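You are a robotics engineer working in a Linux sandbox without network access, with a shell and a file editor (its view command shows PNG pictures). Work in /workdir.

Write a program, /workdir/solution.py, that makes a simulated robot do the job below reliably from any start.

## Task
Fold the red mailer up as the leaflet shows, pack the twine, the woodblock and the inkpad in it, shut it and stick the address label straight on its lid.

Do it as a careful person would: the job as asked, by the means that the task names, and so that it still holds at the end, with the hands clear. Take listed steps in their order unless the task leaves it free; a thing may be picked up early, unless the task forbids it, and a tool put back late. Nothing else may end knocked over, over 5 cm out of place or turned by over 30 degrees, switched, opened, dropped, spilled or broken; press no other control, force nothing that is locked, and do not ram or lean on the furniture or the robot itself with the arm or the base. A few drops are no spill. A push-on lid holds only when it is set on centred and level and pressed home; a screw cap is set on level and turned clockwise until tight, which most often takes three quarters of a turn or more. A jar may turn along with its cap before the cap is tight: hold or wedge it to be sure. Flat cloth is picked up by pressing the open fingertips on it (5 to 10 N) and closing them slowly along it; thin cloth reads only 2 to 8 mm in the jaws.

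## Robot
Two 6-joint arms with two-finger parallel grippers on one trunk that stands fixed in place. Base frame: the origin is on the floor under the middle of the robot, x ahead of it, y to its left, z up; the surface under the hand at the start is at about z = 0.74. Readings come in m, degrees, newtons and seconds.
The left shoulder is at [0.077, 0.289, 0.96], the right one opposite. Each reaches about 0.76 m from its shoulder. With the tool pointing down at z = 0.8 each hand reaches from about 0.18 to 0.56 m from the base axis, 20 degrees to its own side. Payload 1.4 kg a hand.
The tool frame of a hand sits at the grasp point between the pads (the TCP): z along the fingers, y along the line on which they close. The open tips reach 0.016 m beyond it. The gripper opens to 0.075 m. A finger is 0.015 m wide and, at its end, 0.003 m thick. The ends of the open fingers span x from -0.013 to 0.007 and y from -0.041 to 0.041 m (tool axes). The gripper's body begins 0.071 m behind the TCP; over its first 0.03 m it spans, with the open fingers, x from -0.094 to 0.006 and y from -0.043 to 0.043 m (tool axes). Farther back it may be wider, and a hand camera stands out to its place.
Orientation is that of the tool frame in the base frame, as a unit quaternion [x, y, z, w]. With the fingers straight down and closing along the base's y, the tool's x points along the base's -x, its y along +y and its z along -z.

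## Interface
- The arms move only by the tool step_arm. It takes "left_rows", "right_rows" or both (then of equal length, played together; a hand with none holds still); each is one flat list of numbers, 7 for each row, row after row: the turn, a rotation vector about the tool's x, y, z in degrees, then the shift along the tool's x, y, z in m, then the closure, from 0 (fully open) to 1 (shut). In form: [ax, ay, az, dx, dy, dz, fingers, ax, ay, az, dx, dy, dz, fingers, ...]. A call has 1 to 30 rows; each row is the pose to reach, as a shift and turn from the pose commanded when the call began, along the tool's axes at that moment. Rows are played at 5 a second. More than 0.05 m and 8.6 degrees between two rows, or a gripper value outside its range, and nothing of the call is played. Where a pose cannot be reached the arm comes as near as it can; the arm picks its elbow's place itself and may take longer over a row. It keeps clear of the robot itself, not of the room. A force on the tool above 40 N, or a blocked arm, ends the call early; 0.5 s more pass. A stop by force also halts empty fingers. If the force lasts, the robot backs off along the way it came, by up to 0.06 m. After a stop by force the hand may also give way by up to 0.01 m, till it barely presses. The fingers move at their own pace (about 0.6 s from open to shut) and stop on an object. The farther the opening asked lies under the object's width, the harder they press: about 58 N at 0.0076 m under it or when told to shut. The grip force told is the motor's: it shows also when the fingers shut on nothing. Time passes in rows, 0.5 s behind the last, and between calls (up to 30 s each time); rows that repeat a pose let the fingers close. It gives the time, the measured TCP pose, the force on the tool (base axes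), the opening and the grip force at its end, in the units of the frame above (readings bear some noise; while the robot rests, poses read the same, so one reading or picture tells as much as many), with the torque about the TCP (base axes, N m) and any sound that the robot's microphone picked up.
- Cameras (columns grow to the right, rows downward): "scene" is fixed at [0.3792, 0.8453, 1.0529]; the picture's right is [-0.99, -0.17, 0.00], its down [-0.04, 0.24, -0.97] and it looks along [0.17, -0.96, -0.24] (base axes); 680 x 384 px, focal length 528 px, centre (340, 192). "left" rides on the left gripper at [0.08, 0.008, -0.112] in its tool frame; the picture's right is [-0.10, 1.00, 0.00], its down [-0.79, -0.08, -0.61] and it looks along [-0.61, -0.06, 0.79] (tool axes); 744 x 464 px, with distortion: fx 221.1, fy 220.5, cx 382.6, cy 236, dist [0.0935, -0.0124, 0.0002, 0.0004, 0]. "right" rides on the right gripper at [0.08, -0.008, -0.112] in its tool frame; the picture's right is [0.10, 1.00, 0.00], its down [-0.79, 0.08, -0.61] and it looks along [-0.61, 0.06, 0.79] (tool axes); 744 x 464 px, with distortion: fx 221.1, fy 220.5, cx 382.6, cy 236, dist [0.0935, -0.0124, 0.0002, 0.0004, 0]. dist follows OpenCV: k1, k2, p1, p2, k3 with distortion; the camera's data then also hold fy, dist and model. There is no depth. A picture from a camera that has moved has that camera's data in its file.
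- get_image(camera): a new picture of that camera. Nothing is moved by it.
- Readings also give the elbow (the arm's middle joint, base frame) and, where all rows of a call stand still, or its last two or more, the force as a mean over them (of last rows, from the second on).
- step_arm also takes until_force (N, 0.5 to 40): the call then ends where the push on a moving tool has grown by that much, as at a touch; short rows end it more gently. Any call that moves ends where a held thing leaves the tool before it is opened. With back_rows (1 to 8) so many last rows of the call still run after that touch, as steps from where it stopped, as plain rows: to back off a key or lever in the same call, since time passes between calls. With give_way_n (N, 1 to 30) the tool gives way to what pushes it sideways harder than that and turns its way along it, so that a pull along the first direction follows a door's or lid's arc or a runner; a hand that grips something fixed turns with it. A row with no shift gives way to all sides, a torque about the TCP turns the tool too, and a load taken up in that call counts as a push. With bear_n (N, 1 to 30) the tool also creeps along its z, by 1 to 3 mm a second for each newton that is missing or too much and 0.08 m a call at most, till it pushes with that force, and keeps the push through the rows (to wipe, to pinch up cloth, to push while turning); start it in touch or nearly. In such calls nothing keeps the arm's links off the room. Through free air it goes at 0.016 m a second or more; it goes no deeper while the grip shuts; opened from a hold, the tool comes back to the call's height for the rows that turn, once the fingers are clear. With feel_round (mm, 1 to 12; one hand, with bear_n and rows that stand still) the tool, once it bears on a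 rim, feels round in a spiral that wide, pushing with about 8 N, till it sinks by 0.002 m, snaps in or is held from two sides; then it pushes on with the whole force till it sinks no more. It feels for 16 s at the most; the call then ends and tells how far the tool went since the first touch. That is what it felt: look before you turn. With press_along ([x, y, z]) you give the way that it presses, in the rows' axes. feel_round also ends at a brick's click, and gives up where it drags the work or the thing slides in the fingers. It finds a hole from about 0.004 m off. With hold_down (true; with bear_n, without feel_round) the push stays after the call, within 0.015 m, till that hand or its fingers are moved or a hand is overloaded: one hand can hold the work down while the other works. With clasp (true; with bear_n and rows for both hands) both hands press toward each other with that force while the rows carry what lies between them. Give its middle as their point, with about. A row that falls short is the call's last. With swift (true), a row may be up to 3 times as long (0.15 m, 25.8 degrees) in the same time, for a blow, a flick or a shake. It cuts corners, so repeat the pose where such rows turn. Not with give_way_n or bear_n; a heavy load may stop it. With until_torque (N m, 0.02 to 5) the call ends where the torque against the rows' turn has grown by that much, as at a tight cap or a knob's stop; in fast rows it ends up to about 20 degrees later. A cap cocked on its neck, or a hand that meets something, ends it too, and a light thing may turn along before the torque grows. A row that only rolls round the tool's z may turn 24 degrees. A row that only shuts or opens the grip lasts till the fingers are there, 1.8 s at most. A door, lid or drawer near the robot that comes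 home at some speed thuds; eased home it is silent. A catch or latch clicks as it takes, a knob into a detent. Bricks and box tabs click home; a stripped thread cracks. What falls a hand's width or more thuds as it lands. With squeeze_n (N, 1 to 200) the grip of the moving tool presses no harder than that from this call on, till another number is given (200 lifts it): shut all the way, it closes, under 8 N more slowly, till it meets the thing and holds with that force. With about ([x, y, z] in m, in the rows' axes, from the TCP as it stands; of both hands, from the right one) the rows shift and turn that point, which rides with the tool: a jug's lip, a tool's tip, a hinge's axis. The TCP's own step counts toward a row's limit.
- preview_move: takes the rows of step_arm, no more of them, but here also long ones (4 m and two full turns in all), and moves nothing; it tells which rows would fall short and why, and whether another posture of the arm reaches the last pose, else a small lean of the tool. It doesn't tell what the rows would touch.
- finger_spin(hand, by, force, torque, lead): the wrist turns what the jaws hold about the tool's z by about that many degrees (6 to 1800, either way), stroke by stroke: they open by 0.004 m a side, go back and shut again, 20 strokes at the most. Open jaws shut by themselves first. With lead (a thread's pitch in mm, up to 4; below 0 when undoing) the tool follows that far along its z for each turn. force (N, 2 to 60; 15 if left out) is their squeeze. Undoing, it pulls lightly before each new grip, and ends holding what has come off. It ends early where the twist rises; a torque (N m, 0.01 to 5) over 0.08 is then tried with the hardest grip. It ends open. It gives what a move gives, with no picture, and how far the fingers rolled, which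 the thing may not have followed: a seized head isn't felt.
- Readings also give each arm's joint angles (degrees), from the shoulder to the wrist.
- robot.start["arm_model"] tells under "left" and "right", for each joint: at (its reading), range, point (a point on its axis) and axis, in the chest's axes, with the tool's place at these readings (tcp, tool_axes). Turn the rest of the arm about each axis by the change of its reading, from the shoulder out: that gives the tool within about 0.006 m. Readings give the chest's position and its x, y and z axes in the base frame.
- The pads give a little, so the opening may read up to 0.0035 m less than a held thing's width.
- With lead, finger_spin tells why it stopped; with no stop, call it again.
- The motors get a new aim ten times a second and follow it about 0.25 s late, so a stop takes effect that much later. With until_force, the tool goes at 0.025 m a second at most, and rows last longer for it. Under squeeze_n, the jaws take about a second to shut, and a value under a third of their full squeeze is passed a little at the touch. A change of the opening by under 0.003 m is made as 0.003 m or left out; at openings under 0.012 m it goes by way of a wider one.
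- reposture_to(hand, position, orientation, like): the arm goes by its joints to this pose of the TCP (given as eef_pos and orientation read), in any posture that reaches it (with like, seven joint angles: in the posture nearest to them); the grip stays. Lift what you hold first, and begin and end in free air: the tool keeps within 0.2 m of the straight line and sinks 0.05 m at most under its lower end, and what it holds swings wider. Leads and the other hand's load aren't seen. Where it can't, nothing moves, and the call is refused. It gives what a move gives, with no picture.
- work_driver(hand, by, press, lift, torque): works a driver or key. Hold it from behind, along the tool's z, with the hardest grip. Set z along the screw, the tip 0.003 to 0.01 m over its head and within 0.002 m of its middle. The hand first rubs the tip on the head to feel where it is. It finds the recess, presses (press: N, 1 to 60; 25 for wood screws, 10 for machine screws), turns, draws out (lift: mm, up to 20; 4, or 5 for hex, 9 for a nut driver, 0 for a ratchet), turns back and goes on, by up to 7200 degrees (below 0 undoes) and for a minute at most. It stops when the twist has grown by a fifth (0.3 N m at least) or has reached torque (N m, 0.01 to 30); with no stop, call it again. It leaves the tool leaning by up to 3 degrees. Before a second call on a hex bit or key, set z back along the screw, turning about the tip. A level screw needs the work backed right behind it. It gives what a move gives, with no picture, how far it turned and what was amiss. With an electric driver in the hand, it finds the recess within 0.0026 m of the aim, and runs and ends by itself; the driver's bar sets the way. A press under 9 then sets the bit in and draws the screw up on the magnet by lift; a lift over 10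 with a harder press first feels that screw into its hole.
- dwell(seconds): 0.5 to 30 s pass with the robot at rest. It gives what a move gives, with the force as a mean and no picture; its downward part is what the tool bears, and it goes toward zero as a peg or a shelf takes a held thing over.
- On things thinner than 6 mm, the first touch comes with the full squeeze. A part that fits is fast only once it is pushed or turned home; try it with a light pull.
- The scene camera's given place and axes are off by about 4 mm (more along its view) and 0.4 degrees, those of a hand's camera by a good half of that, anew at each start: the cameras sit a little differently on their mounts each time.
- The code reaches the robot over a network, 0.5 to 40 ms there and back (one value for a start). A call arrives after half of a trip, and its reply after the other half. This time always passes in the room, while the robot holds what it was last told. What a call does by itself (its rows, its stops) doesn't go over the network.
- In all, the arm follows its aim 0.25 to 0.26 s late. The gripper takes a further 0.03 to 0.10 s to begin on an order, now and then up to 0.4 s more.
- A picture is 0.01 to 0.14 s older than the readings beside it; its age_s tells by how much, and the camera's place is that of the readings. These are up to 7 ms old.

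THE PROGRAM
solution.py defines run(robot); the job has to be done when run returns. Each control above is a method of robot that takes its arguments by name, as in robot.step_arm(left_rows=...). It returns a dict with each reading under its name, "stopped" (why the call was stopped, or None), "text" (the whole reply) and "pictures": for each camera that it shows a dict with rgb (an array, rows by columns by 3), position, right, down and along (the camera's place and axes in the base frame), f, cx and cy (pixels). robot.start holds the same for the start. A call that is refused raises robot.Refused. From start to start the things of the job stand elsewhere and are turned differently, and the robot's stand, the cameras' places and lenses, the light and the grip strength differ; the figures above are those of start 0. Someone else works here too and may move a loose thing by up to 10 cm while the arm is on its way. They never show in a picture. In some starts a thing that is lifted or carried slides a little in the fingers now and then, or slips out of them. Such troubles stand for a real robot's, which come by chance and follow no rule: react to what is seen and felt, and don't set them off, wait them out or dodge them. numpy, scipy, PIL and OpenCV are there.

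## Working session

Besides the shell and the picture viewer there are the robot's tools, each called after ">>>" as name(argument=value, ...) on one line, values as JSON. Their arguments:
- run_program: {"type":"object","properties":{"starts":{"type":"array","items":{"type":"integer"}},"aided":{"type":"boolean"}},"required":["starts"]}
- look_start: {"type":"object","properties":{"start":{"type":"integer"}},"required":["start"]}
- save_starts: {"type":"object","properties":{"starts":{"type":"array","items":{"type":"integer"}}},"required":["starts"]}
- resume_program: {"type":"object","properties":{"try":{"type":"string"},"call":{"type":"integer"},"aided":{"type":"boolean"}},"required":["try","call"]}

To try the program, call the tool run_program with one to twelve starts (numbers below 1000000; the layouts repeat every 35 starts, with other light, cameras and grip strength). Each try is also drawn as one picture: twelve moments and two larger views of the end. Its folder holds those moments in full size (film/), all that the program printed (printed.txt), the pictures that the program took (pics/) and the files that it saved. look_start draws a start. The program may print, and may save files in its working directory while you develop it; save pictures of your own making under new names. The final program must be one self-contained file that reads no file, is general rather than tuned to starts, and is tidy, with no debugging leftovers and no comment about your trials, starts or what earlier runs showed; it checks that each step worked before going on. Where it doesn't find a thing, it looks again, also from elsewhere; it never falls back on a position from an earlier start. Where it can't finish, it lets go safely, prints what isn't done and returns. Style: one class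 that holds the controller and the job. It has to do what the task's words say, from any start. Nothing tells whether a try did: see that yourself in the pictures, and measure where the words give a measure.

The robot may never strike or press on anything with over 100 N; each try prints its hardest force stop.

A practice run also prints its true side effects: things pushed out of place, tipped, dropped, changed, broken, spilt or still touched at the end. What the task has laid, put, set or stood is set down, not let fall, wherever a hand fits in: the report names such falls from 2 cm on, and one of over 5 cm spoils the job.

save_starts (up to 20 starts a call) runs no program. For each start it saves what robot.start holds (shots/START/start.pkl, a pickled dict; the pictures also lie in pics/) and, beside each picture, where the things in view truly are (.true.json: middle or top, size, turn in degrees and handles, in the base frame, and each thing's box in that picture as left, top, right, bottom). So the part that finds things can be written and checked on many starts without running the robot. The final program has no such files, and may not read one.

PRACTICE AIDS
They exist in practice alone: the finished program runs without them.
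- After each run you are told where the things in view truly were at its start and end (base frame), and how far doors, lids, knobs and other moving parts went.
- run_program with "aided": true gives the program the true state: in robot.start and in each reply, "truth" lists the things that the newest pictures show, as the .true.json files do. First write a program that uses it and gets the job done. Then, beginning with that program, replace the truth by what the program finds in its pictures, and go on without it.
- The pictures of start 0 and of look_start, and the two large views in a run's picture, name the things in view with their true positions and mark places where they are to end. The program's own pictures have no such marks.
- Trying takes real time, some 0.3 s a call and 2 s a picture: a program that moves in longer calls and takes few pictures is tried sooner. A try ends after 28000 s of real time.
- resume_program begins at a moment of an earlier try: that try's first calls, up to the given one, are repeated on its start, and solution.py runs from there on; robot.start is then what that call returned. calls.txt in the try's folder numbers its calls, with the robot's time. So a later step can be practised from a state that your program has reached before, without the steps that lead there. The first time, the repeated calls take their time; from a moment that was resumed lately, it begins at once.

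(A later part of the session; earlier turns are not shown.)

```bash
cd /workdir && cat src/30_fold.py src/80_dev.py src/81_cal.py build.py last.sh
```

```text
    # ------------------------------------------------------------------ folding

    def pry(self, hand, edge, heading, inward, bear=18, push=9, rolls=(7, 14, 21)):
        """Bend a flat flap up far enough for a finger to get under it.

        One finger bears on the card behind the crease, the other grips the flap's edge, and the hand rolls over
        the first. inward is 1 if the card lies to the left of the heading, else -1."""
        rim = self.at([*edge, 0], heading)
        side = inward * self.mirror
        into = side * rim[:3, 1]

        def station(spot, gap, roll, push=0.0, bear=0.0):
            tip = pose(spot, rim[:3, :3] @ rot("x", side * roll)) @ pose([0, -side * gap / 2, 0])
            return self.pushing(hand, tip, push * into - bear * UP, side * gap / 2)

        spot = rim[:3, 3] + 0.071 * into + CARD / 2 * UP
        self.go(hand, station(spot + 0.02 * UP, OPEN, -2.8), OPEN)
        self.move(hand, station(spot + 0.004 * UP, OPEN, -2.8), None)
        self.move(hand, station(spot - 0.003 * UP, OPEN, -4), None, station(spot, OPEN, -4, 0, bear),
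                  (station(spot, 0.071, -4, push, bear), 0.069), (station(spot, 0.069, -3.5, push, bear), 0.0635), speed=0.05)
        self.say('sq', hands=[hand])
        for roll in rolls:
            width = self.now[f"{hand}_finger_gap"] - 0.001
            spot[:2] = apply(self.tip(hand), [0, side * width / 2, 0])[:2]
            self.move(hand, (station(spot, width, roll, push, bear), width - 0.004), speed=0.04)
            self.say('roll', hands=[hand])
        self.wait(3)
        self.say('held', hands=[hand])
        self.move(hand, (station(spot - 0.002 * UP, OPEN, roll), OPEN), None, station(spot + 0.02 * UP, OPEN, 16))
        self.say('pried', hands=[hand])

    def behind(self, wall, x, angle, radius, tilt, off=3):
        """Fingertips behind the front (-1) or back (1) wall when it stands at an angle."""
        c, s = cos_sin(angle)
        return self.at([x, wall * (56.5 + radius * c + off * s), radius * s - off * c], 0, 0, -wall * tilt)

    def fold_ear(self, hand, wall):
        """Sweep an ear in, well past square so that it springs back to square."""
        name = f"{'right' if self.mirror > 0 else 'left'} {wall} ear"
        y, leaning = 1 if wall == "back" else -1, self.angles()[wall]
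        strokes = {
            "front": [(angle, radius, 47, 20, 135, 25, 15) for angle, radius in
                      ((-24, 42), (20, 42), (55, 40), (90, 36), (120, 35), (140, 35), (154, 35))],
            "back": [(-14, 46, 44, 20, 100, 45, 39), (20, 46, 44, 20, 98, 45, 39), (55, 47, 42, 20, 95, 46, 33),
                     (90, 46, 36, 18, 95, 45, 25), (120, 44, 16, 10, 95, 43, 18), (145, 44, 13, 8, 95, 42, 12),
                     (170, 42, 13, 8, 95, 42, 9)],
        }[wall]

        def station(angle, radius, height, depth, *orientation):
            frame = inv(self.box()) @ panel_frames(self.box(), {wall: leaning if angle < 0 else 88, name: angle})[name]
            point = np.array([self.mirror * (85 + radius), y * (56.5 + height), -11]) / 1000
            tip = self.at(1000 * apply(frame, point) * [self.mirror, 1, 1], *orientation) @ pose([0, 0, depth / 1000])
            return self.pushing(hand, tip, (angle > 0) * 2 * (self.box() @ frame)[:3, 2])

        stations = [station(*stroke) for stroke in strokes]
        self.go(hand, stations[0] @ pose([0, 0, -0.04]))
        self.move(hand, *stations, speed=0.08)
        self.say('ear', hands=[hand])
        self.wait(3)
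        self.move(hand, *stations[-2:1:-1], stations[2] @ pose([0, 0, -0.05]), speed=0.12)
        self.say('free')
        self.expect(name, 88, 8)

    def roll_side(self, hand):
        """Raise a side wall, roll it over the ears and squeeze its tabs into their slots."""
        holder, side = OTHER[hand], "right" if self.mirror > 0 else "left"

        def station(x, z, gap, tilt, y=0.0, lean=30.0):
            """The tip of the finger that is nearer the middle of the box is at x, z."""
            return self.at([x, y, z], 90, lean, tilt) @ pose([0, -self.mirror * gap / 2000, 0]), gap / 1000

        def behind(centre, radius, angle):
            return np.add(centre, radius * cos_sin(angle) + 3 * cos_sin(angle - 90))

        self.go(hand, *station(228, 14, 0, 45, -25, 10))
        level, edge = self.aim(holder), self.at([-88, 0, 0])[:3, 3]
        self.move(holder, pose(edge, rot(self.way([0, 1, 0]), -8 * self.mirror)) @ pose(-edge) @ self.tip(holder), None)
        self.say('tipped')
        self.move(hand, station(222, 8, 0, 45, -25, 10), station(198, 8, 0, 45, -25, 10),
                  station(*behind((88, 0), 108, 18), 0, 45, -25, 10), speed=0.1)
        self.move(holder, level, None)
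        self.say('under', hands=[hand])
        self.move(hand, *[station(*behind((88, 0), 106, angle), gap, tilt, y, lean) for angle, gap, tilt, y, lean in
                          ((35, 0, 45, -25, 15), (55, 10, 45, -20, 25), (75, 30, 40, -10, 30), (90, 45, 35, 0, 30))], speed=0.1)
        self.say('up', hands=[hand])
        self.move(hand, *[station(*behind((88, 58), 49, angle), gap, tilt) for angle, gap, tilt in
                          ((112, 50, 30), (135, 54, 25), (158, 56, 20), (180, 56, 14))], speed=0.08)
        self.say('r180', hands=[hand])
        for angle, tilt in ((195, 7), (210, 1), (228, -1), (246, -1)):
            x, z = behind((81.5, 58), 43, angle)
            self.move(hand, station(x, z, 90 - x, tilt), speed=0.05)
            self.say('r%d' % angle, hands=[hand])
        self.move(hand, station(80, 18, 10, 0), speed=0.04)
        self.say('shut', hands=[hand])
        self.fingers(hand, 0.004)
        self.say('squeezed', hands=[hand])
        self.move(hand, (None, 0.035), None)
        self.say('free')
        for part in ("outer", "top", "inner", "front ear", "back ear"):
            self.expect(f"{side} {part}", 90, 1)
import pickle, base64, time, traceback
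np.set_printoptions(precision=1, suppress=True, linewidth=220)
TRUE_NAME={'front':'front wall','back':'back wall','lid':'lid','tuck':'tuck flap'}
for _s in ('left','right'):
    TRUE_NAME.update({f'{_s} {a}':f'{_s} {b}' for a,b in {'front ear':'front ear','back ear':'back ear','outer':'outer wall','top':'wall top','inner':'inner wall','wing':'lid wing'}.items()})
SHORT={n:(n if ' ' not in n else n[0].upper()+n.split(' ',1)[1].replace('front ear','fe').replace('back ear','be')) for n in TRUE_NAME}
def draw_model(view, frames, sc=1):
    im=np.ascontiguousarray(view['rgb'].clip(0,255).astype(np.uint8)[:,:,::-1])
    if sc!=1: im=cv2.resize(im,None,fx=sc,fy=sc,interpolation=cv2.INTER_CUBIC)
    P=np.array([apply(frames[n],p) for n,p in zip(EDGE_PANEL,EDGE_POINT)])
    vis=first_hit(frames,view['pose'][:3,3],P)[1]>0.97
    for u in project(view,P[vis]):
        if np.isfinite(u).all() and abs(u).max()<3000: cv2.circle(im,tuple((((u+.5)*sc-.5)*16).astype(int)),12,(255,255,0),-1,cv2.LINE_AA,4)
    return im
class Dev(Job):
    warn=False; n=0; verbose=False; calls0=0
    def truth(self,o=None):
        T={t['name']:t for t in (o or self.now).get('truth',[])}
        return T
    def snap(self,tag,*cams):
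        ang={};m=None;views=[]
        for c in cams or ('scene',):
            o=self.robot.get_image(camera=c);T=self.truth(o);v=self.view(c,o['pictures'][c]);views.append(v)
            ang.update({n:T['red mailer '+t]['now'] for n,t in TRUE_NAME.items() if 'red mailer '+t in T}); m=T.get('red mailer',m)
            self.n+=1; cv2.imwrite(f's{self.n:03d}_{tag}_{c}.jpg',o['pictures'][c]['rgb'][:,:,::-1],[1,93])
        self.say(tag,ang,m); return views
    def true_angles(self):
        T=self.truth(); return {n:T['red mailer '+t]['now'] for n,t in TRUE_NAME.items() if 'red mailer '+t in T}
    def say(self,tag,ang=None,m=None,hands=()):
        if ang is None: ang=self.true_angles(); m=self.truth().get('red mailer')
        s=' '.join('%s %.1f'%(SHORT[n],a) for n,a in ang.items() if abs(a-SHOWN.get(n,0))>.7); SHOWN.update({n:a for n,a in ang.items() if abs(a-SHOWN.get(n,0))>.7})
        s+=''.join(' %s?'%SHORT[n] for n in WATCH if n not in ang)
        hs=''.join(' | %s %s F%s g%.1f/%.0f'%(h[0],1000*(inv(self.box())@self.tip(h))[:3,3],np.array(self.now[h+'_contact_force'])@self.box()[:3,:3],1000*self.now[h+'_finger_gap'],self.now[h+'_grip_force']) for h in hands)
        b=m and (*m['centre'],m['yaw'],m['tilt']); nb=b!=getattr(self,'lastb',None); self.lastb=b
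        print('[%.0f]'%self.now['time_s'],tag,':',s,'| box %s'%(b,) if nb else '',hs)
    def play(self,paths,*a,**k):
        for h,st in paths.items():
            B=np.array([arm_balls(h,self.real(h,T),g) for T,g in self.rows_to(h,st,k.get('speed',.24))]); B=B[:,B[0,:,3]>.0115]
            near={n:round(1000*g.min()) for n,g in self.gaps(h,B).items() if g.min()<(0 if n in PANELS else .004)}
            if near and self.warn: print('   CLOSE[%.0f]'%self.now['time_s'],h[0],near,[f'{f.name}:{f.lineno}' for f in traceback.extract_stack()[-4:-1] if f.name not in('move','play')][-1:])
        r=super().play(paths,*a,**k)
        for h in HANDS: REC.append((h,h in paths,arm_angles(h,self.cmd[h])[0],arm_angles(h,self.read(h))[0],self.now[h+'_contact_force'],self.now[h+'_moment']))
        extra=[l for l in self.now['text'].split('\n') if not l.startswith(('left_','right_','chest','time_s')) and 'joints allow' not in l and 'stops so far' not in l]
        if extra: print('   !![%.0f]'%self.now['time_s'],' / '.join(extra)[:260])
        return r
    def est(self): print('   est',self.x[52:55],' '.join('%s %.0f'%(SHORT[n],a) for n,a in self.angles().items() if abs(a)>1.5))
    def sync(self,*cams):
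        m=self.truth()['red mailer']; self.box_moved(1,.5,(*m['centre'][:2],m['yaw']))
        for n,a in self.true_angles().items(): self.expect(n,a,.5)
        if cams: self.look(*cams,reach=4)
    def save(self,tag):
        d={k:v for k,v in self.__dict__.items() if k not in('robot','now')}
        self.now=self.robot.dwell(seconds=0.5)
        pickle.dump((self.now['time_s'],d),open(f'ck_{tag}.pkl','wb')); print('CHECKPOINT',tag,self.now['time_s'])
    def load(self):
        t=self.now['time_s']; hit=[d for tt,d in pickle.loads(base64.b64decode(SAVED)) if abs(tt-t)<.35]
        self.__dict__.update(hit[0]); self.blocks.update(BLOCKS)
def run(robot):
    j=Dev(robot); t0=time.time(); j.blocks.update(BLOCKS)
    if robot.start['time_s']>0.5: j.load()
    try: experiment(j)
    except Exception: print(traceback.format_exc()[-900:])
    pickle.dump(REC,open('rec.pkl','wb'))
    print('real %.0f'%(time.time()-t0))
    sys.stdout=_out; open('log.txt','w').write(_log.getvalue()); print(_log.getvalue()[-TAIL:])
WATCH=[];SHOWN={};REC=[];BLOCKS={}
def feeder(x,y,yaw): BLOCKS['feeder']=(pose([x,y,.7775],rot('z',yaw))@pose([0,.031,0]),np.array([.06,.072,.038]))
import sys,io
_out=sys.stdout;_log=sys.stdout=io.StringIO(); TAIL=300
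def park(h): return pose([0.27,0.36*SIDE[h],0.93],hand_axes(-40*SIDE[h]))
def calib(j):
    m=j.truth()['red mailer']; j.box_moved(10,3,(*m['centre'][:2],m['yaw']))
    j.fit([j.view(c,p) for c,p in j.robot.start['pictures'].items()],32)
    c=np.array([.385,0,.7415])
    for h in HANDS:
        s=SIDE[h]
        j.move(OTHER[h],park(OTHER[h]))
        for dx,dy,z,head,lean,tilt in [(0,.07,.12,-60,15,0),(.08,.2,.09,-100,5,-15),(-.02,.16,.09,-80,40,10),(.1,.05,.05,-40,35,0),(.05,0,.05,0,15,-20),(-.05,0,.04,-45,-10,0),(0,.02,.04,-110,20,25),(-.03,.12,.09,-10,0,15)]:
            T=pose(c+[dx,s*dy,z],hand_axes(s*head,lean,s*tilt))
            j.move(h,T,None); a=j.tip(h); n=j.fit([j.view(h)],20)
    print('cal',j.x[50:56],m['centre'],m['yaw'])
#!/usr/bin/env python3
"""build.py exp/x.py [checkpoint.pkl ...]  -> dev solution.py ;  build.py final -> final solution.py"""
import sys,glob,pickle,base64,os
final=sys.argv[1]=='final'
fs=[f for f in sorted(glob.glob('/workdir/src/*.py')) if not os.path.basename(f).startswith('8' if final else '9')]
s=''.join(open(f).read() for f in fs)
if not final:
    cks=[pickle.load(open(f,'rb')) for f in sys.argv[2:]]
    s+='\nSAVED=%r\n'%base64.b64encode(pickle.dumps(cks))+open(sys.argv[1]).read()
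    for f,(t,_) in zip(sys.argv[2:],cks):
        L=[l.split() for l in open(os.path.dirname(f)+'/calls.txt')]
        print('resume',os.path.dirname(f),[l[0] for l in L if len(l)>3 and l[3]=='dwell' and abs(float(l[1])-t)<.16])
compile(s,'s','exec'); open('/workdir/solution.py','w').write(s)
#!/bin/bash
cd /workdir; R=$(ls -d runs/* | sort | tail -1); rm -f L; ln -s $R L; echo $R; cat $R/log.txt | sed 's/  */ /g'
```

```bash
cd /workdir && for f in exp/e12.py exp/e13.py exp/e15.py exp/e16.py tools/opt.py tools/dry.py; do echo "#### $f"; cat $f; done; ls runs; ls start0/pics
```

```text
#### exp/e12.py
TAIL=1
feeder(.517,-.427,-65)
def experiment(j):
    at=j.at; j.mirror=1; L,F='left','right'
    j.go(F,at([30,-100,60],0,0,15),OPEN)
    j.press(L,at([20,135,2],0,0,-30),22)
    j.pry(F,(30,-114),0,1)
    low=pose([0,.008,0])
    j.go(F,at([30,-135,25],0,0,45)@low,.016)
    j.box_moved(3,1); j.expect('front',12,5); j.look(L,F); j.est()
    j.move(F,at([30,-124,3.5],0,0,45)@low,None); j.move(F,at([30,-104,3.5],0,0,45)@low,speed=.05); j.say('under',hands=[F])
    j.move(F,*[j.behind(-1,30,a,45,45,o)@low for a,o in((25,5),(42,0),(56,0))],speed=.08); j.say('up',hands=[F])
    j.move(F,j.behind(-1,30,45,50,45)@low,j.behind(-1,30,28,70,45)@low,speed=.1); j.say('free')
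    j.move(L,raised(j.tip(L),.02))
    j.expect('front',27,5); j.box_moved(3,1); j.look(L,F); j.est()
    j.go(L,at([0,245,60],0,0,0),OPEN)
    j.press(F,at([-10,-46,2],0,0,40),22)
    j.pry(L,(-35,275),0,-1)
    low=pose([0,-.008,0])
    j.go(L,at([0,296,25],0,0,-48)@low,.016)
    j.box_moved(3,1); j.expect('tuck',12,5); j.look(L,F); j.est()
    j.save('pried')
    j.move(L,at([0,285,3.5],0,0,-48)@low,None); j.move(L,at([0,263,3.5],0,0,-48)@low,speed=.05); j.say('under',hands=[L])
    j.move(L,j.behind(1,0,10,201,48)@low,j.behind(1,0,22,199,48)@low,speed=.1)
    j.move(L,(j.behind(1,0,23,199,48),0),None,None); j.say('grip',hands=[L])
    r=np.linalg.norm(1000*apply(inv(j.box()),j.tip(L)[:3,3])-[0,56.5,0])
    j.move(L,*[j.pushing(L,j.behind(1,0,a,r,t)@pose(R=rot('y',-max(a-45,0)/3.5)),j.way([0,*(4*cos_sin(a))])) for a,t in ((45,40),(65,28),(85,18),(100,10))],speed=.1)
    j.wait(2); j.say('up')
    j.move(L,j.tip(L),(None,.04),None,j.behind(1,0,70,r,30),j.behind(1,0,45,r+40,45),speed=.12); j.say('free')
    j.expect('back',48,6); j.expect('tuck',0,5); j.expect('lid',1,3); j.box_moved(3,2); j.look(L,F); j.est()
    j.move(L,(j.behind(1,0,25,220,45),0),at([0,110,12],0,0,-45),at([0,80,15],0,0,-45),speed=.1)
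    j.move(L,*[j.behind(1,0,a,r,t) for a,r,t in ((85,45,40),(110,48,30),(125,48,15),(145,48,15))],speed=.1); j.say('a',hands=[L])
    j.move(L,j.pushing(L,j.behind(1,0,146,48,15),j.way([0,-11,-15])),speed=.05); j.wait(4); j.say('held',hands=[L])
    j.move(L,j.behind(1,0,110,50,25),j.behind(1,0,60,70,35),speed=.1); j.say('free')
    j.move(F,raised(j.tip(F),.02))
    j.expect('back',80,5); j.expect('lid',0,3); j.expect('front',25,4); j.box_moved(4,2); j.look(L,F); j.est()
    j.go(F,at([-22,-125,12],0,0,42))
    j.press(L,at([-45,12,2],0,25,0),22)
    j.box_moved(2,1); j.look(L,F); j.est()
    j.save('back')
    j.move(F,at([-22,-100,12],0,0,42),*[j.behind(-1,-22,a,r,t,o) for a,r,t,o in ((45,44,42,6),(70,45,42,3),(95,47,36,3),(115,48,32,3),(135,48,32,3))],speed=.08); j.say('a135',hands=[F])
    j.move(F,j.pushing(F,j.behind(-1,-22,145,48,32),j.way([0,11,-15])),speed=.05); j.wait(4); j.say('held',hands=[F])
    j.move(F,j.behind(-1,-22,110,50,32),j.behind(-1,-22,65,55,32),speed=.1); j.say('free')
    j.move(L,raised(j.tip(L),.02))
    j.expect('front',82,4); j.box_moved(4,2); j.look(L,F); j.est(); j.snap('free','scene')
    j.save('front')
#### exp/e13.py
TAIL=1
feeder(.517,-.427,-65)
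def experiment(j):
    at=j.at; j.mirror=1; L,F='left','right'
    j.expect('front',10,2)
    low=pose([0,.008,0])
    j.move(F,(at([-22,-126,3.5],0,0,45)@low,.016),None); j.move(F,at([-22,-104,3.5],0,0,45)@low,speed=.05); j.say('under',hands=[F])
    j.move(F,*[j.behind(-1,-22,a,45,45,o)@low for a,o in((25,5),(45,0),(75,0))],j.behind(-1,-22,45,55,45)@low,j.behind(-1,-22,25,72,45)@low,speed=.1); j.say('up',hands=[F])
    j.move(F,(at([-22,-122,12],0,0,42),0),None,at([-22,-100,12],0,0,42),*[j.behind(-1,-22,a,r,t,o) for a,r,t,o in ((45,44,42,6),(70,45,42,3),(95,47,36,3),(115,48,32,3),(135,48,32,3))],speed=.08); j.say('a135',hands=[F])
    j.move(F,j.pushing(F,j.behind(-1,-22,145,48,32),j.way([0,11,-15])),speed=.05); j.wait(4); j.say('held',hands=[F])
    j.move(F,j.behind(-1,-22,110,50,32),j.behind(-1,-22,65,55,32),speed=.1); j.say('free')
    j.move(L,raised(j.tip(L),.02))
    j.expect('front',82,4); j.box_moved(4,2); j.look(L,F); j.est()
    j.go(F,park(F))
    a=j.angles()['front']; c,s=cos_sin(a)
    G=at([-50,-56.5-35*c,25*s],0,27,-3)
    j.go(L,G@pose([0,0,-.048]),.03); j.move(L,G,speed=.1); j.fingers(L,0); j.say('grip',hands=[L])
    G=at([-50,-56.5,25],0,27,0); rel=inv(j.box())@G
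    B0=j.box(); j.box_moved(6,4,(.40,0,-90)); B1=j.box()
    j.move(L,*[blend(B0,B1,t)@rel for t in np.linspace(0,1,9)],None,speed=.1); j.say('turned',hands=[L])
    j.expect('front',88,4)
    j.go(F,at([150,-20,110],135,25,15))
    j.look(L,F,'scene',reach=20); j.est(); j.snap('B','scene',L,F)
    j.save('B')
    j.fold_ear(F,'front'); j.fold_ear(F,'back'); j.look(L,F); j.est(); j.snap('ears','scene',L,F)
    j.save('ears')
#### exp/e15.py
TAIL=1
feeder(.517,-.427,-65)
def experiment(j):
    at=j.at; j.mirror=1; L,F='left','right'; WATCH.extend(['back','front'])
    j.box_moved(4,2); j.expect('back',72,5); j.expect('front',90,2); j.look(L,F,'scene'); j.est()
    j.mirror=-1
    G=at([-50,-56.5,23],0,27,0)
    j.move(L,(j.tip(L),.03),None,j.tip(L)@pose([0,0,-.05]))
    j.go(L,at([150,-20,110],135,25,15))
    j.go(F,G@pose([0,0,-.05]),.03); j.move(F,G,speed=.1); j.fingers(F,0); j.move(F,j.pushing(F,G,-9*UP),None); j.say('down',hands=[F])
    j.box_moved(3,2); j.look(L,F); j.est()
    j.fold_ear(L,'back'); j.fold_ear(L,'front')
    G=at([85,18,28],90,42,0)
    j.go(L,raised(G,.045),.035)
    j.box_moved(4,2); j.expect('back',72,5); j.look(L,F); j.est(); j.snap('ears','scene',L,F)
    j.save('ears')
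    j.move(L,G,speed=.1); j.fingers(L,0); j.say('grip',hands=[L])
    j.move(L,j.pushing(L,at([85,10,12],90,42,0),-12*UP),None,speed=.05); j.say('down',hands=[L])
    j.move(F,(j.tip(F),.03),None,j.tip(F)@pose([0,0,-.05]))
    j.mirror=1; j.expect('back',90,3);j.expect('front',88,4); j.box_moved(4,2)
    j.go(F,at([150,-20,110],135,25,15)); j.look(L,F); j.est(); j.snap('held','scene',L,F)
    j.save('held')
    j.roll_side(F); j.snap('side','scene',L,F)
    j.save('side1')
#### exp/e16.py
TAIL=1
feeder(.517,-.427,-65)
def experiment(j):
    at=j.at; j.mirror=-1; L,F='left','right'; WATCH.extend(['back','front'])
    def G(a,lean): 
        c,s=cos_sin(a); return at([85,56.5+22*c-31*s,22*s+31*c],90,lean,0)
    a=j.angles()['back']
    j.go(L,raised(G(a,47),.045),.035)
    j.move(L,G(a,47),speed=.1); j.fingers(L,0); j.say('grip',hands=[L])
    j.move(L,G(82,42),G(90,38),j.pushing(L,G(92,37),-10*UP),None,speed=.05); j.say('down',hands=[L])
    j.move(F,(j.tip(F),.03),None,j.tip(F)@pose([0,0,-.05]))
    j.mirror=1; j.expect('back',90,3);j.expect('front',84,4); j.box_moved(4,2)
    j.go(F,at([150,-20,110],135,25,15)); j.look(L,F); j.est(); j.snap('held','scene')
    j.save('held')
    j.roll_side(F); j.snap('side','scene',L,F)
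    j.save('side1')
#### tools/opt.py
"""offline helpers: from tools.opt import *"""
import glob,sys,pickle,numpy as np,os
src=''.join(open(f).read() for f in sorted(glob.glob('/workdir/src/*.py')) if os.path.basename(f)[0] not in '89')
exec(src,globals()); np.set_printoptions(precision=1,suppress=True,linewidth=200)
class _R: start=pickle.load(open('/workdir/shots/25/start.pkl','rb'))
class Off(Job):
    def read(s,h): return s.cmd[h] if hasattr(s,"cmd") else Job.read(s,h)
    def real(s,h,T): return T@pose(TIP)
    def as_read(s,h,T): return T@pose(-TIP)
    def put(s,h,T,g=0): s.cmd[h]=T@pose(-TIP); s.gap[h]=g
    def near(s,h,T,g=0,skip=(),n=3):
        B=arm_balls(h,T,g); big=B[:,3]>.0115
        G={k:1000*(v[big] if k in skip or k=='table' else v).min() for k,v in s.gaps(h,B).items()}
        G['reach']=s.margin(h,T)*1.5
        return sorted(((round(float(v),1),k) for k,v in G.items()))[:n]
j=Off(_R())
def search(f,x0,sd,n=300,seed=0):
    rng=np.random.default_rng(seed); x=np.array(x0,float); b=f(x)
    for i in range(n):
        y=x+rng.normal(size=len(x))*sd*(1-.85*i/n)*(rng.random(len(x))<.6); v=f(y)
        if v>b: x,b=y,v
    return x,b
#### tools/dry.py
"""Kinematic dry run of solution.py (no pictures): reach and self collision only."""
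import sys,pickle,numpy as np,base64
G={'__name__':'sol'}; exec(compile(open('/workdir/solution.py').read(),'/workdir/solution.py','exec'),G); sys.stdout=G['_out']
class R:
    def __init__(s): s.start=pickle.load(open('/workdir/shots/25/start.pkl','rb')); s.t=0
    def step_arm(s,**k):
        s.t+=len(k.get('left_rows') or k.get('right_rows'))/35+.5; return dict(s.start,time_s=s.t,text='time_s')
    def dwell(s,seconds): return dict(s.start,time_s=s.t)
D=G['Dev'];j=D(R()); S=pickle.loads(base64.b64decode(G['SAVED']))
if S: j.robot.t,d=S[0]; j.__dict__.update(d)
j.blocks.update(G['BLOCKS']); D.warn=True
D.truth=lambda s,o=None:{'red mailer':dict(centre=[.436,0,.741],yaw=-109)};D.view=lambda *a:0
D.read=lambda s,h:s.cmd[h]; D.sync=D.snap=D.look=D.say=D.save=D.fit=lambda *a,**k:[]
import traceback,collections
D.true_angles=lambda s:collections.defaultdict(lambda:45.)
_rt=G['Job'].rows_to
def rt(s,h,st,sp):
    try: return _rt(s,h,st,sp)
    except G['Trouble']:
        T=[x[0] if isinstance(x,tuple) else x for x in st]; T=[t for t in T if t is not None]
        msg='REACH %s %s %s'%(h,[(G['arm_angles'](h,s.as_read(h,t))[0].round()) for t in T],[f.line for f in traceback.extract_stack() if f.name not in('move','play','rt','<module>','<dictcomp>')][-1][:70])
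        if msg!=getattr(s,'lastmsg',0): print(msg)
        s.lastmsg=msg
        return [(s.as_read(h,T[-1]) if T else s.cmd[h],s.gap[h])]
G['Job'].rows_to=rt
G['experiment'](j); print('dry ok',j.robot.t)
003_start2
005_start2
005_start25
005_start29
005_start3
006_start2
007_start2
008_start25
009_start25
010_start25
011_start25
012_start25
013_start25
014_start25
015_start25
016_start25
017_start25
018_start25
019_start18
020_start18
021_start18
022_start18
023_start18
024_start18
025_start18
026_start18
027_start18
028_start18
029_start18
030_start18
031_start18
032_start18
033_start18
034_start18
000_left.json
000_left.png
000_right.json
000_right.png
000_scene.json
000_scene.png
```

View /workdir/start0/pics/000_scene.png

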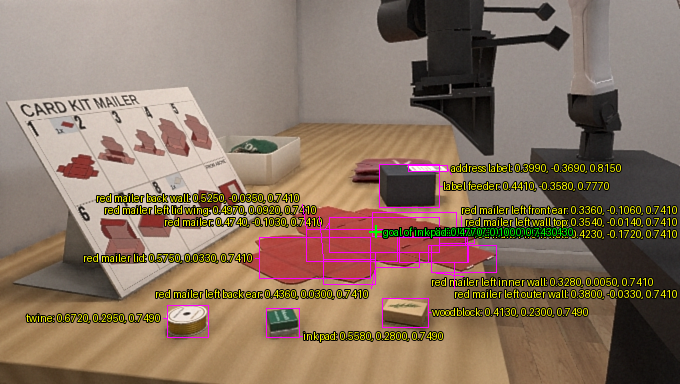

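```bash
cd /workdir && ls runs/033_start18 runs/034_start18 runs/032_start18 runs/031_start18| grep -v pkl; cat runs/033_start18/log.txt | sed 's/  */ /g'; cat tools/sheet.py
```

```text
runs/031_start18:
calls.txt
film
film.png
log.txt
pics
printed.txt
s004_side_scene.jpg
s005_side_left.jpg
s006_side_right.jpg
solution.py

runs/032_start18:
calls.txt
film
film.png
log.txt
pics
printed.txt
s004_side_scene.jpg
s005_side_left.jpg
s006_side_right.jpg
solution.py

runs/033_start18:
calls.txt
film
film.png
log.txt
pics
printed.txt
s004_ears_scene.jpg
s005_ears_left.jpg
s006_ears_right.jpg
s007_held_scene.jpg
s008_held_left.jpg
s009_held_right.jpg
s010_side_scene.jpg
s011_side_left.jpg
s012_side_right.jpg
solution.py

runs/034_start18:
calls.txt
film
film.png
log.txt
pics
printed.txt
s007_held_scene.jpg
s008_side_scene.jpg
s009_side_left.jpg
s010_side_right.jpg
solution.py
 est [-87. 405.6 9.5] front 90 back 71 lid 3 Rfe 88 Rbe 89
[213] down : front 90.0 back 69.0 Lfe -6.6 Rfe 97.6 Rbe 87.3 | box (0.405, 0.01, 0.741, -87.0, 0) | r [ 51. -57.1 21.3] F[ 0.7 -1.1 9.5] g2.0/57
 est [-87.2 405.3 9.9] front 90 back 71 lid 3 Rfe 89 Rbe 89
[220] ear : back 71.4 Lbe 154.4 Lwing 4.0 | box (0.41, 0.001, 0.741, -91.0, 0) | l [-42.6 46.9 10.6] F[-3.4 -3.6 2.2] g0.0/44
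[226] free : Lbe 87.9 back? | box (0.409, 0.003, 0.741, -90.0, 0) 
[232] ear : Lfe 165.5 | box (0.408, 0.004, 0.742, -89.0, 0) | l [-50.9 -32.7 29. ] F[ 0.2 4.3 -0.4] g0.0/44
[238] free : Lfe 93.6 back? | box (0.408, 0.004, 0.741, -89.0, 0) 
 est [-89.1 405.9 5.7] front 90 back 71 lid 3 Lfe 88 Lbe 90 Rfe 89 Rbe 91
[241] ears : back? 
CHECKPOINT ears 242.0
[244] grip : Lbe 84.9 | box (0.407, 0.004, 0.741, -89.0, 0) | l [-89.5 14.4 29.8] F[ 1. -0.2 0.9] g2.0/57
 !![246] stopped in row 6 (left hand): the force on the tool passed its limit at 43 N (the readings are from after the stop); the commanded pose is now the measured one
[246] down : front 91.1 back 72.3 Lfe 104.4 Lbe 95.1 | box (0.409, 0.004, 0.742, -90.0, 0) | l [-79.8 16.8 28. ] F[-3.1 -7.1 11.7] g2.0/57
 est [-89.7 408.1 5.3] front 88 back 87 lid 3 Lfe 88 Lbe 89 Rfe 88 Rbe 91
[250] held : 
CHECKPOINT held 251.4
[255] tipped : Louter 8.2 | box (0.411, 0.005, 0.754, -90.0, 8) 
[257] under : front 91.8 Lfe 106.3 Lbe 95.8 Louter 3.3 Router 10.1 Rtop 5.9 Rinner 5.3 | box (0.413, 0.004, 0.746, -91.0, 3) | r [191.7 -23.7 27.9] F[ 1. 1. -1.] g0.0/44
[260] up : Lfe 107.3 Lbe 96.5 Router 83.1 back? | box (0.412, 0.007, 0.745, -92.0, 3) | r [109.3 -2.2 91. ] F[ 1.2 -3.1 1.4] g44.5/0
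[262] r180 : Lfe 106.5 Lbe 95.8 Louter 0.9 Rfe 99.0 Rbe 101.1 Router 90.7 Rtop 60.2 Rinner 34.0 back? | box (0.412, 0.011, 0.741, -91.0, 0) | r [67.2 2. 56. ] F[ 3.1 -1.2 4.7] g54.2/0
[262] r195 : Rfe 102.4 Rbe 99.0 Rtop 50.6 Rinner 58.5 back? | r [62.9 3.4 49.4] F[ 2.2 -1.9 4.3] g50.3/0
[264] r210 : Rfe 97.7 Rbe 91.9 Router 88.9 Rtop 47.5 Rinner 74.6 back? | r [61.6 4.2 42. ] F[ 1.3 -1.3 2.6] g47.6/0
[265] r228 : Rbe 93.1 Router 90.3 Rtop 40.3 Rinner 94.4 back? | box (0.412, 0.012, 0.741, -91.0, 0) | r [65.7 6.4 34.6] F[ 2.8 -4. 12.5] g37.8/3
[265] r246 : Rfe 100.1 Rtop 34.8 Rinner 105.9 back? | r [69.3 6.9 31.4] F[ 3.8 -11.3 28.3] g31.2/20
[266] shut : Lfe 107.4 Lbe 96.7 Rfe 96.9 Rbe 89.4 Rtop 33.5 Rinner 115.3 back? | box (0.413, 0.012, 0.741, -91.0, 0) | r [74.7 7.5 29.7] F[ 2.2 -10.2 27.8] g23.0/54
[267] squeezed : back? | box (0.413, 0.012, 0.741, -90.0, 0) | r [74.9 8. 30.4] F[ 2.3 -10.3 27.8] g22.6/51
 !![269] right hand out of reach, approached as far as the arm can: row 1 (row 1: the arm can't take that pose from this posture; short by 0.0 m and 5.0 degrees)
[269] free : Lfe 108.5 Lbe 97.5 Router 88.6 Rtop 35.9 Rinner 99.3 back? | box (0.413, 0.012, 0.741, -91.0, 0) 
[269] side : back 73.4 
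CHECKPOINT side1 270.4
real 102
import sys
from PIL import Image, ImageDraw
# usage: sheet.py out cols scale files...
out,cols,sc=sys.argv[1],int(sys.argv[2]),float(sys.argv[3]); fs=sys.argv[4:]
ims=[]
for f in fs:
    crop=None
    if ':' in f: f,c=f.split(':'); crop=[int(x) for x in c.split(',')]
    m=Image.open(f).convert('RGB')
    if crop: m=m.crop(crop)
    m=m.resize((int(m.width*sc),int(m.height*sc)),Image.LANCZOS)
    ImageDraw.Draw(m).text((3,3),f.split('/')[-1],fill=(0,255,0))
    ims.append(m)
w=max(m.width for m in ims);h=max(m.height for m in ims)
W=Image.new('RGB',(w*cols,h*((len(ims)+cols-1)//cols)))
for i,m in enumerate(ims): W.paste(m,((i%cols)*w,(i//cols)*h))
W.save(out,quality=92)
```

```bash
cd /workdir && cat runs/032_start18/log.txt | sed 's/  */ /g'; echo; cat runs/031_start18/log.txt | sed 's/  */ /g'
```

```text
[171] down : front 90.4 back 74.6 Lfe -6.6 Lbe -3.6 Rfe -6.6 | box (0.401, 0.002, 0.742, -89.0, 0) | l [-51.6 -59.4 21.4] F[ 1.1 -2.9 9. ] g2.3/57
[175] ear : Rbe -3.6 | r [116.3 99.7 26.5] F[ 0.2 -3. 1.4] g0.0/40
[176] ear : Rbe 12.5 back? | r [118.7 62. 32.2] F[-1.1 3.2 -2.7] g0.0/39
[177] ear : front 91.2 Rbe 38.9 back? | box (0.401, 0.002, 0.742, -90.0, 1) | r [112.6 43.4 32.8] F[ 2.6 3.7 -0.6] g0.0/39
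[178] ear : back 92.5 Rbe 71.0 Rwing 4.0 | box (0.403, 0.006, 0.742, -88.0, 0) | r [93. 32.3 29.1] F[ 4.4 3.9 -3. ] g0.0/40
[179] ear : back 86.6 Rbe 98.9 Rwing 5.3 | box (0.406, 0.013, 0.742, -85.0, 0) | r [68.5 27.2 16.4] F[ 1.5 -0.4 -0.2] g0.0/40
[180] ear : back 77.6 Rbe 126.8 | box (0.406, 0.013, 0.741, -85.0, 0) | r [52.2 32.1 11.6] F[ 2.1 -1.8 1.9] g0.0/40
[181] ear : back 68.9 Rbe 153.5 | r [43.5 47. 10.6] F[ 2.3 -2.4 1.4] g0.0/40
[187] free : Rbe 87.4 back? | box (0.406, 0.011, 0.742, -86.0, 0) 
[191] ear : | r [108.9 -84.9 26.9] F[ 1.4 -1. 1.8] g0.0/39
[192] ear : Rfe 16.6 back? | r [116.2 -49.5 31. ] F[ 1.4 -5.6 1.5] g0.0/40
[193] ear : Rfe 49.4 back? | r [106.1 -29.8 32.5] F[ 2. -5.3 1.7] g0.0/39
[194] ear : Rfe 86.7 back? | r [ 84.5 -21.2 32. ] F[ 3.1 -3.9 0.4] g0.0/40
[195] ear : Rfe 116.5 | r [ 67.1 -23.5 31.5] F[ 3.2 -3.1 1.4] g0.0/40
[196] ear : Rfe 143.6 | r [ 55.2 -28.7 30.5] F[1.6 1.6 1. ] g0.0/39
[196] ear : Rfe 171.7 | box (0.405, 0.01, 0.742, -87.0, 0) | r [ 46.6 -35.3 30.6] F[ 1. 4.1 -0.4] g0.0/39
[202] free : Rfe 97.7 back? 
CHECKPOINT ears 202.8
[206] tipped : Lfe -7.9 Lbe -5.0 Louter 6.8 | box (0.405, 0.01, 0.754, -87.0, 7) 
[209] under : front 90.4 Lbe -4.0 Louter 0.9 Router 12.2 Rtop 7.2 Rinner 6.5 | box (0.404, 0.009, 0.741, -87.0, 0) | r [192.7 -25.4 28.8] F[ 0.7 1.5 -1.7] g0.0/40
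[211] up : Router 81.4 Rtop 6.2 Rinner 5.4 back? | r [111. -2.2 91.4] F[ 1.1 -2.3 0.5] g44.5/0
[212] r112 : Rbe 91.3 Router 90.6 Rtop 8.2 Rinner 6.9 back? | box (0.405, 0.009, 0.742, -87.0, 0) | r [95. -0. 91.1] F[0.2 0.4 0.9] g50.3/0
[214] r135 : Rbe 93.4 Rtop 25.9 Rinner 13.6 back? | box (0.405, 0.009, 0.741, -87.0, 0) | r [81.5 1.6 83.4] F[ 3.4 -2.2 1.6] g54.2/0
[215] r158 : Rbe 98.2 Rtop 50.4 back? | r [70.2 1.5 71.6] F[ 3.1 -2.6 2.1] g54.2/0
[216] r180 : Rfe 99.0 Rbe 100.6 Rtop 56.3 Rinner 36.1 back? | r [65.9 1.7 56.9] F[ 3.6 -2.4 3.6] g54.2/0
[217] r195 : Rfe 100.2 Rbe 98.2 Rtop 46.7 Rinner 59.8 | r [61.5 3.5 51. ] F[ 2.9 -2. 3.6] g50.3/0
[218] r210 : Rfe 98.9 Rbe 95.2 Rtop 39.3 Rinner 80.8 | r [61.9 4.7 43.5] F[ 1.5 -2.3 5.6] g47.2/0
 !![219] stopped in row 2 (right hand): the held thing left the tool; the commanded pose is now the measured one
[219] r228 : Rbe 93.1 Rtop 29.4 Rinner 100.2 | r [63.8 7.8 39.3] F[ 1.6 -1.6 3.5] g38.6/6
[220] r246 : Rfe 97.7 Rbe 90.8 Rtop 24.7 Rinner 110.0 | r [69.1 5.7 31.7] F[ 2.9 -9.4 30.6] g32.8/38
 !![222] stopped in row 2 (right hand): the force on the tool passed its limit at 44 N (the readings are from after the stop); the commanded pose is now the measured one
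[222] shut : Rbe 89.4 Router 89.7 Rinner 112.4 | box (0.406, 0.01, 0.742, -87.0, 0) | r [68.8 8.5 38.3] F[ 6. -7.2 15.3] g28.9/50
[222] squeezed : | r [68.8 8.6 38.3] F[ 4.8 -8. 16. ] g28.9/50
[225] free : Rbe 85.7 Router 62.0 Rtop 30.9 Rinner 71.7 back? | box (0.405, 0.009, 0.742, -88.0, 0) 
[225] side : back? | box (0.405, 0.009, 0.741, -88.0, 0) 
CHECKPOINT side1 226.4
real 78

[174] ear : front 88.1 back 74.6 Lfe -6.6 Rbe -3.6 | box (0.401, 0.001, 0.743, -89.0, 2) | r [113.9 106. 26.5] F[-0. -2.9 2.2] g0.0/40
[175] ear : back 82.1 Rbe 6.8 | box (0.4, 0.001, 0.743, -89.0, 2) | r [120.5 78.5 34.7] F[ 0.7 2.6 -1.2] g0.0/40
[176] ear : front 90.9 Rfe -6.6 Rbe 18.4 Router 0.9 | box (0.395, 0.005, 0.743, -89.0, 1) | r [115.7 54.9 37.1] F[ 1.1 3.2 -3.4] g0.0/40
[177] ear : Rbe 51.1 | box (0.396, 0.009, 0.743, -87.0, 1) | r [98.7 41. 34.5] F[ 6.7 2.7 -0.7] g0.0/40
[178] ear : front 92.5 Rbe 47.0 Router 0.1 Rwing 2.6 | box (0.395, 0.023, 0.741, -83.0, 0) | r [87.6 48.4 30.5] F[15.5 -0.8 8.4] g0.0/40
[179] ear : Rbe 48.6 Rwing 21.9 | box (0.398, 0.035, 0.741, -78.0, 0) | r [74.9 59.3 30.1] F[16.8 -1.9 13.2] g0.0/39
[180] ear : back 76.9 Rbe 105.0 Rwing 13.3 | box (0.395, 0.025, 0.742, -84.0, 0) | r [55.2 51. 14.8] F[ 5.1 -2.8 3.5] g0.0/40
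[186] free : front 90.1 Louter 3.3 Rbe 58.4 | box (0.4, 0.006, 0.747, -88.0, 3) 
[191] ear : Lbe -3.6 Rfe -2.7 | r [108.9 -85.4 27.2] F[ 0.7 -2. 1.7] g0.0/40
[192] ear : front 89.3 Rfe 25.9 | box (0.403, 0.005, 0.748, -88.0, 4) | r [117.7 -57.4 29.5] F[ 1. -4.4 1.1] g0.0/39
[192] ear : Rfe 54.5 | box (0.404, 0.005, 0.748, -87.0, 4) | r [108.7 -37.3 30.6] F[ 0.5 -1.2 0.1] g0.0/39
[193] ear : Rfe 85.7 | box (0.405, 0.005, 0.748, -88.0, 4) | r [ 89.5 -24.7 31.8] F[ 2.6 -3.7 1.2] g0.0/40
[194] ear : back 75.5 Rfe 111.4 | box (0.404, 0.005, 0.747, -88.0, 4) | r [ 71.9 -23.1 31.4] F[ 3.3 -3.3 0.2] g0.0/39
[195] ear : Rfe 132.3 | box (0.403, 0.005, 0.747, -88.0, 4) | r [ 57.2 -27.7 32. ] F[0. 0.7 0. ] g0.0/40
[196] ear : Rfe 146.7 | box (0.4, 0.006, 0.746, -89.0, 3) | r [ 50.6 -33.8 30.5] F[-0.8 4.7 -1.7] g0.0/40
[201] free : Rfe 82.9 | box (0.4, 0.005, 0.747, -89.0, 3) 
CHECKPOINT ears 202.1
[205] tipped : front 90.9 Lfe -8.2 Lbe -6.4 Louter 7.5 Ltop 2.7 | box (0.401, 0.005, 0.761, -88.0, 11) 
[208] under : front 89.3 Lbe -4.4 Louter 3.8 Ltop 1.3 Router 10.1 Rtop 5.5 Rinner 4.8 | box (0.401, 0.001, 0.748, -89.0, 4) | r [191.8 -24.8 29.8] F[ 0.9 0.7 -1.8] g0.0/40
[210] up : Rfe 88.7 Rbe 84.9 Router 80.8 Rtop 6.3 | box (0.402, 0.004, 0.747, -88.0, 3) | r [112.1 -1.8 91.3] F[ 2.2 -3. 0.3] g44.5/0
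[211] r112 : Rfe 90.0 Rbe 90.9 Router 90.4 Rtop 8.8 Rinner 7.4 | r [96.5 -0.1 91.5] F[ 2. -0.8 -0.2] g50.3/0
[213] r135 : Louter 2.5 Rbe 93.7 Rtop 30.8 Rinner 13.3 | box (0.402, 0.008, 0.746, -88.0, 2) | r [83.1 1.8 82.2] F[ 3.8 -1.7 1.8] g54.2/0
[214] r158 : Louter 1.7 Rbe 99.4 Rtop 55.8 Rinner 14.1 | box (0.403, 0.011, 0.745, -88.0, 2) | r [73.2 2. 70. ] F[ 4.3 -2.8 3.7] g54.2/0
[215] r180 : Louter 0.9 Rtop 54.9 Rinner 37.5 | box (0.403, 0.018, 0.742, -87.0, 0) | r [66.6 2.8 57.8] F[ 4.7 -4. 5.6] g54.2/0
[215] r195 : Rbe 96.3 Rtop 42.5 Rinner 66.9 | r [61.9 4.7 51.9] F[ 2.6 -2.7 5. ] g51.1/0
[216] r210 : back 63.9 Rbe 93.8 Rtop 34.7 Rinner 85.8 | r [58.8 6.8 45.9] F[ 1.8 -1.7 7. ] g47.2/0
[218] r228 : Rbe 91.7 Rtop 30.4 Rinner 95.8 | box (0.403, 0.016, 0.742, -88.0, 0) | r [57.4 9.8 39.6] F[ 0.7 -2.4 14.1] g40.6/4
[219] r246 : Rbe 89.6 Router 89.7 Rtop 22.9 Rinner 109.3 | box (0.403, 0.016, 0.741, -87.0, 0) | r [62.4 9.4 34.9] F[ 2. -8.6 28.3] g32.8/33
[220] shut : front 88.6 | box (0.405, 0.016, 0.742, -87.0, 0) | r [64.2 11.4 33.9] F[ 0.7 -9.6 27.1] g30.8/48
[220] squeezed : Rtop 21.9 Rinner 110.1 | box (0.406, 0.016, 0.741, -87.0, 0) | r [64.2 11.6 33.9] F[ 1.2 -9.1 27. ] g30.8/47
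[222] free : front 91.2 Louter 5.2 Rfe 89.1 Rbe 85.5 Router 81.9 Rtop 30.5 Rinner 79.2 | box (0.395, -0.007, 0.752, -91.0, 6) 
[222] side : Router 80.6 Rinner 78.3 | box (0.395, -0.006, 0.752, -90.0, 6) 
CHECKPOINT side1 223.2
real 108
```

```bash
cd /workdir && R=runs/033_start18; python3 tools/sheet.py view/a.jpg 2 1.0 $R/s004_ears_scene.jpg $R/s005_ears_left.jpg $R/s006_ears_right.jpg $R/s009_held_right.jpg $R/s010_side_scene.jpg $R/s011_side_left.jpg
```

```text
(no output)
```

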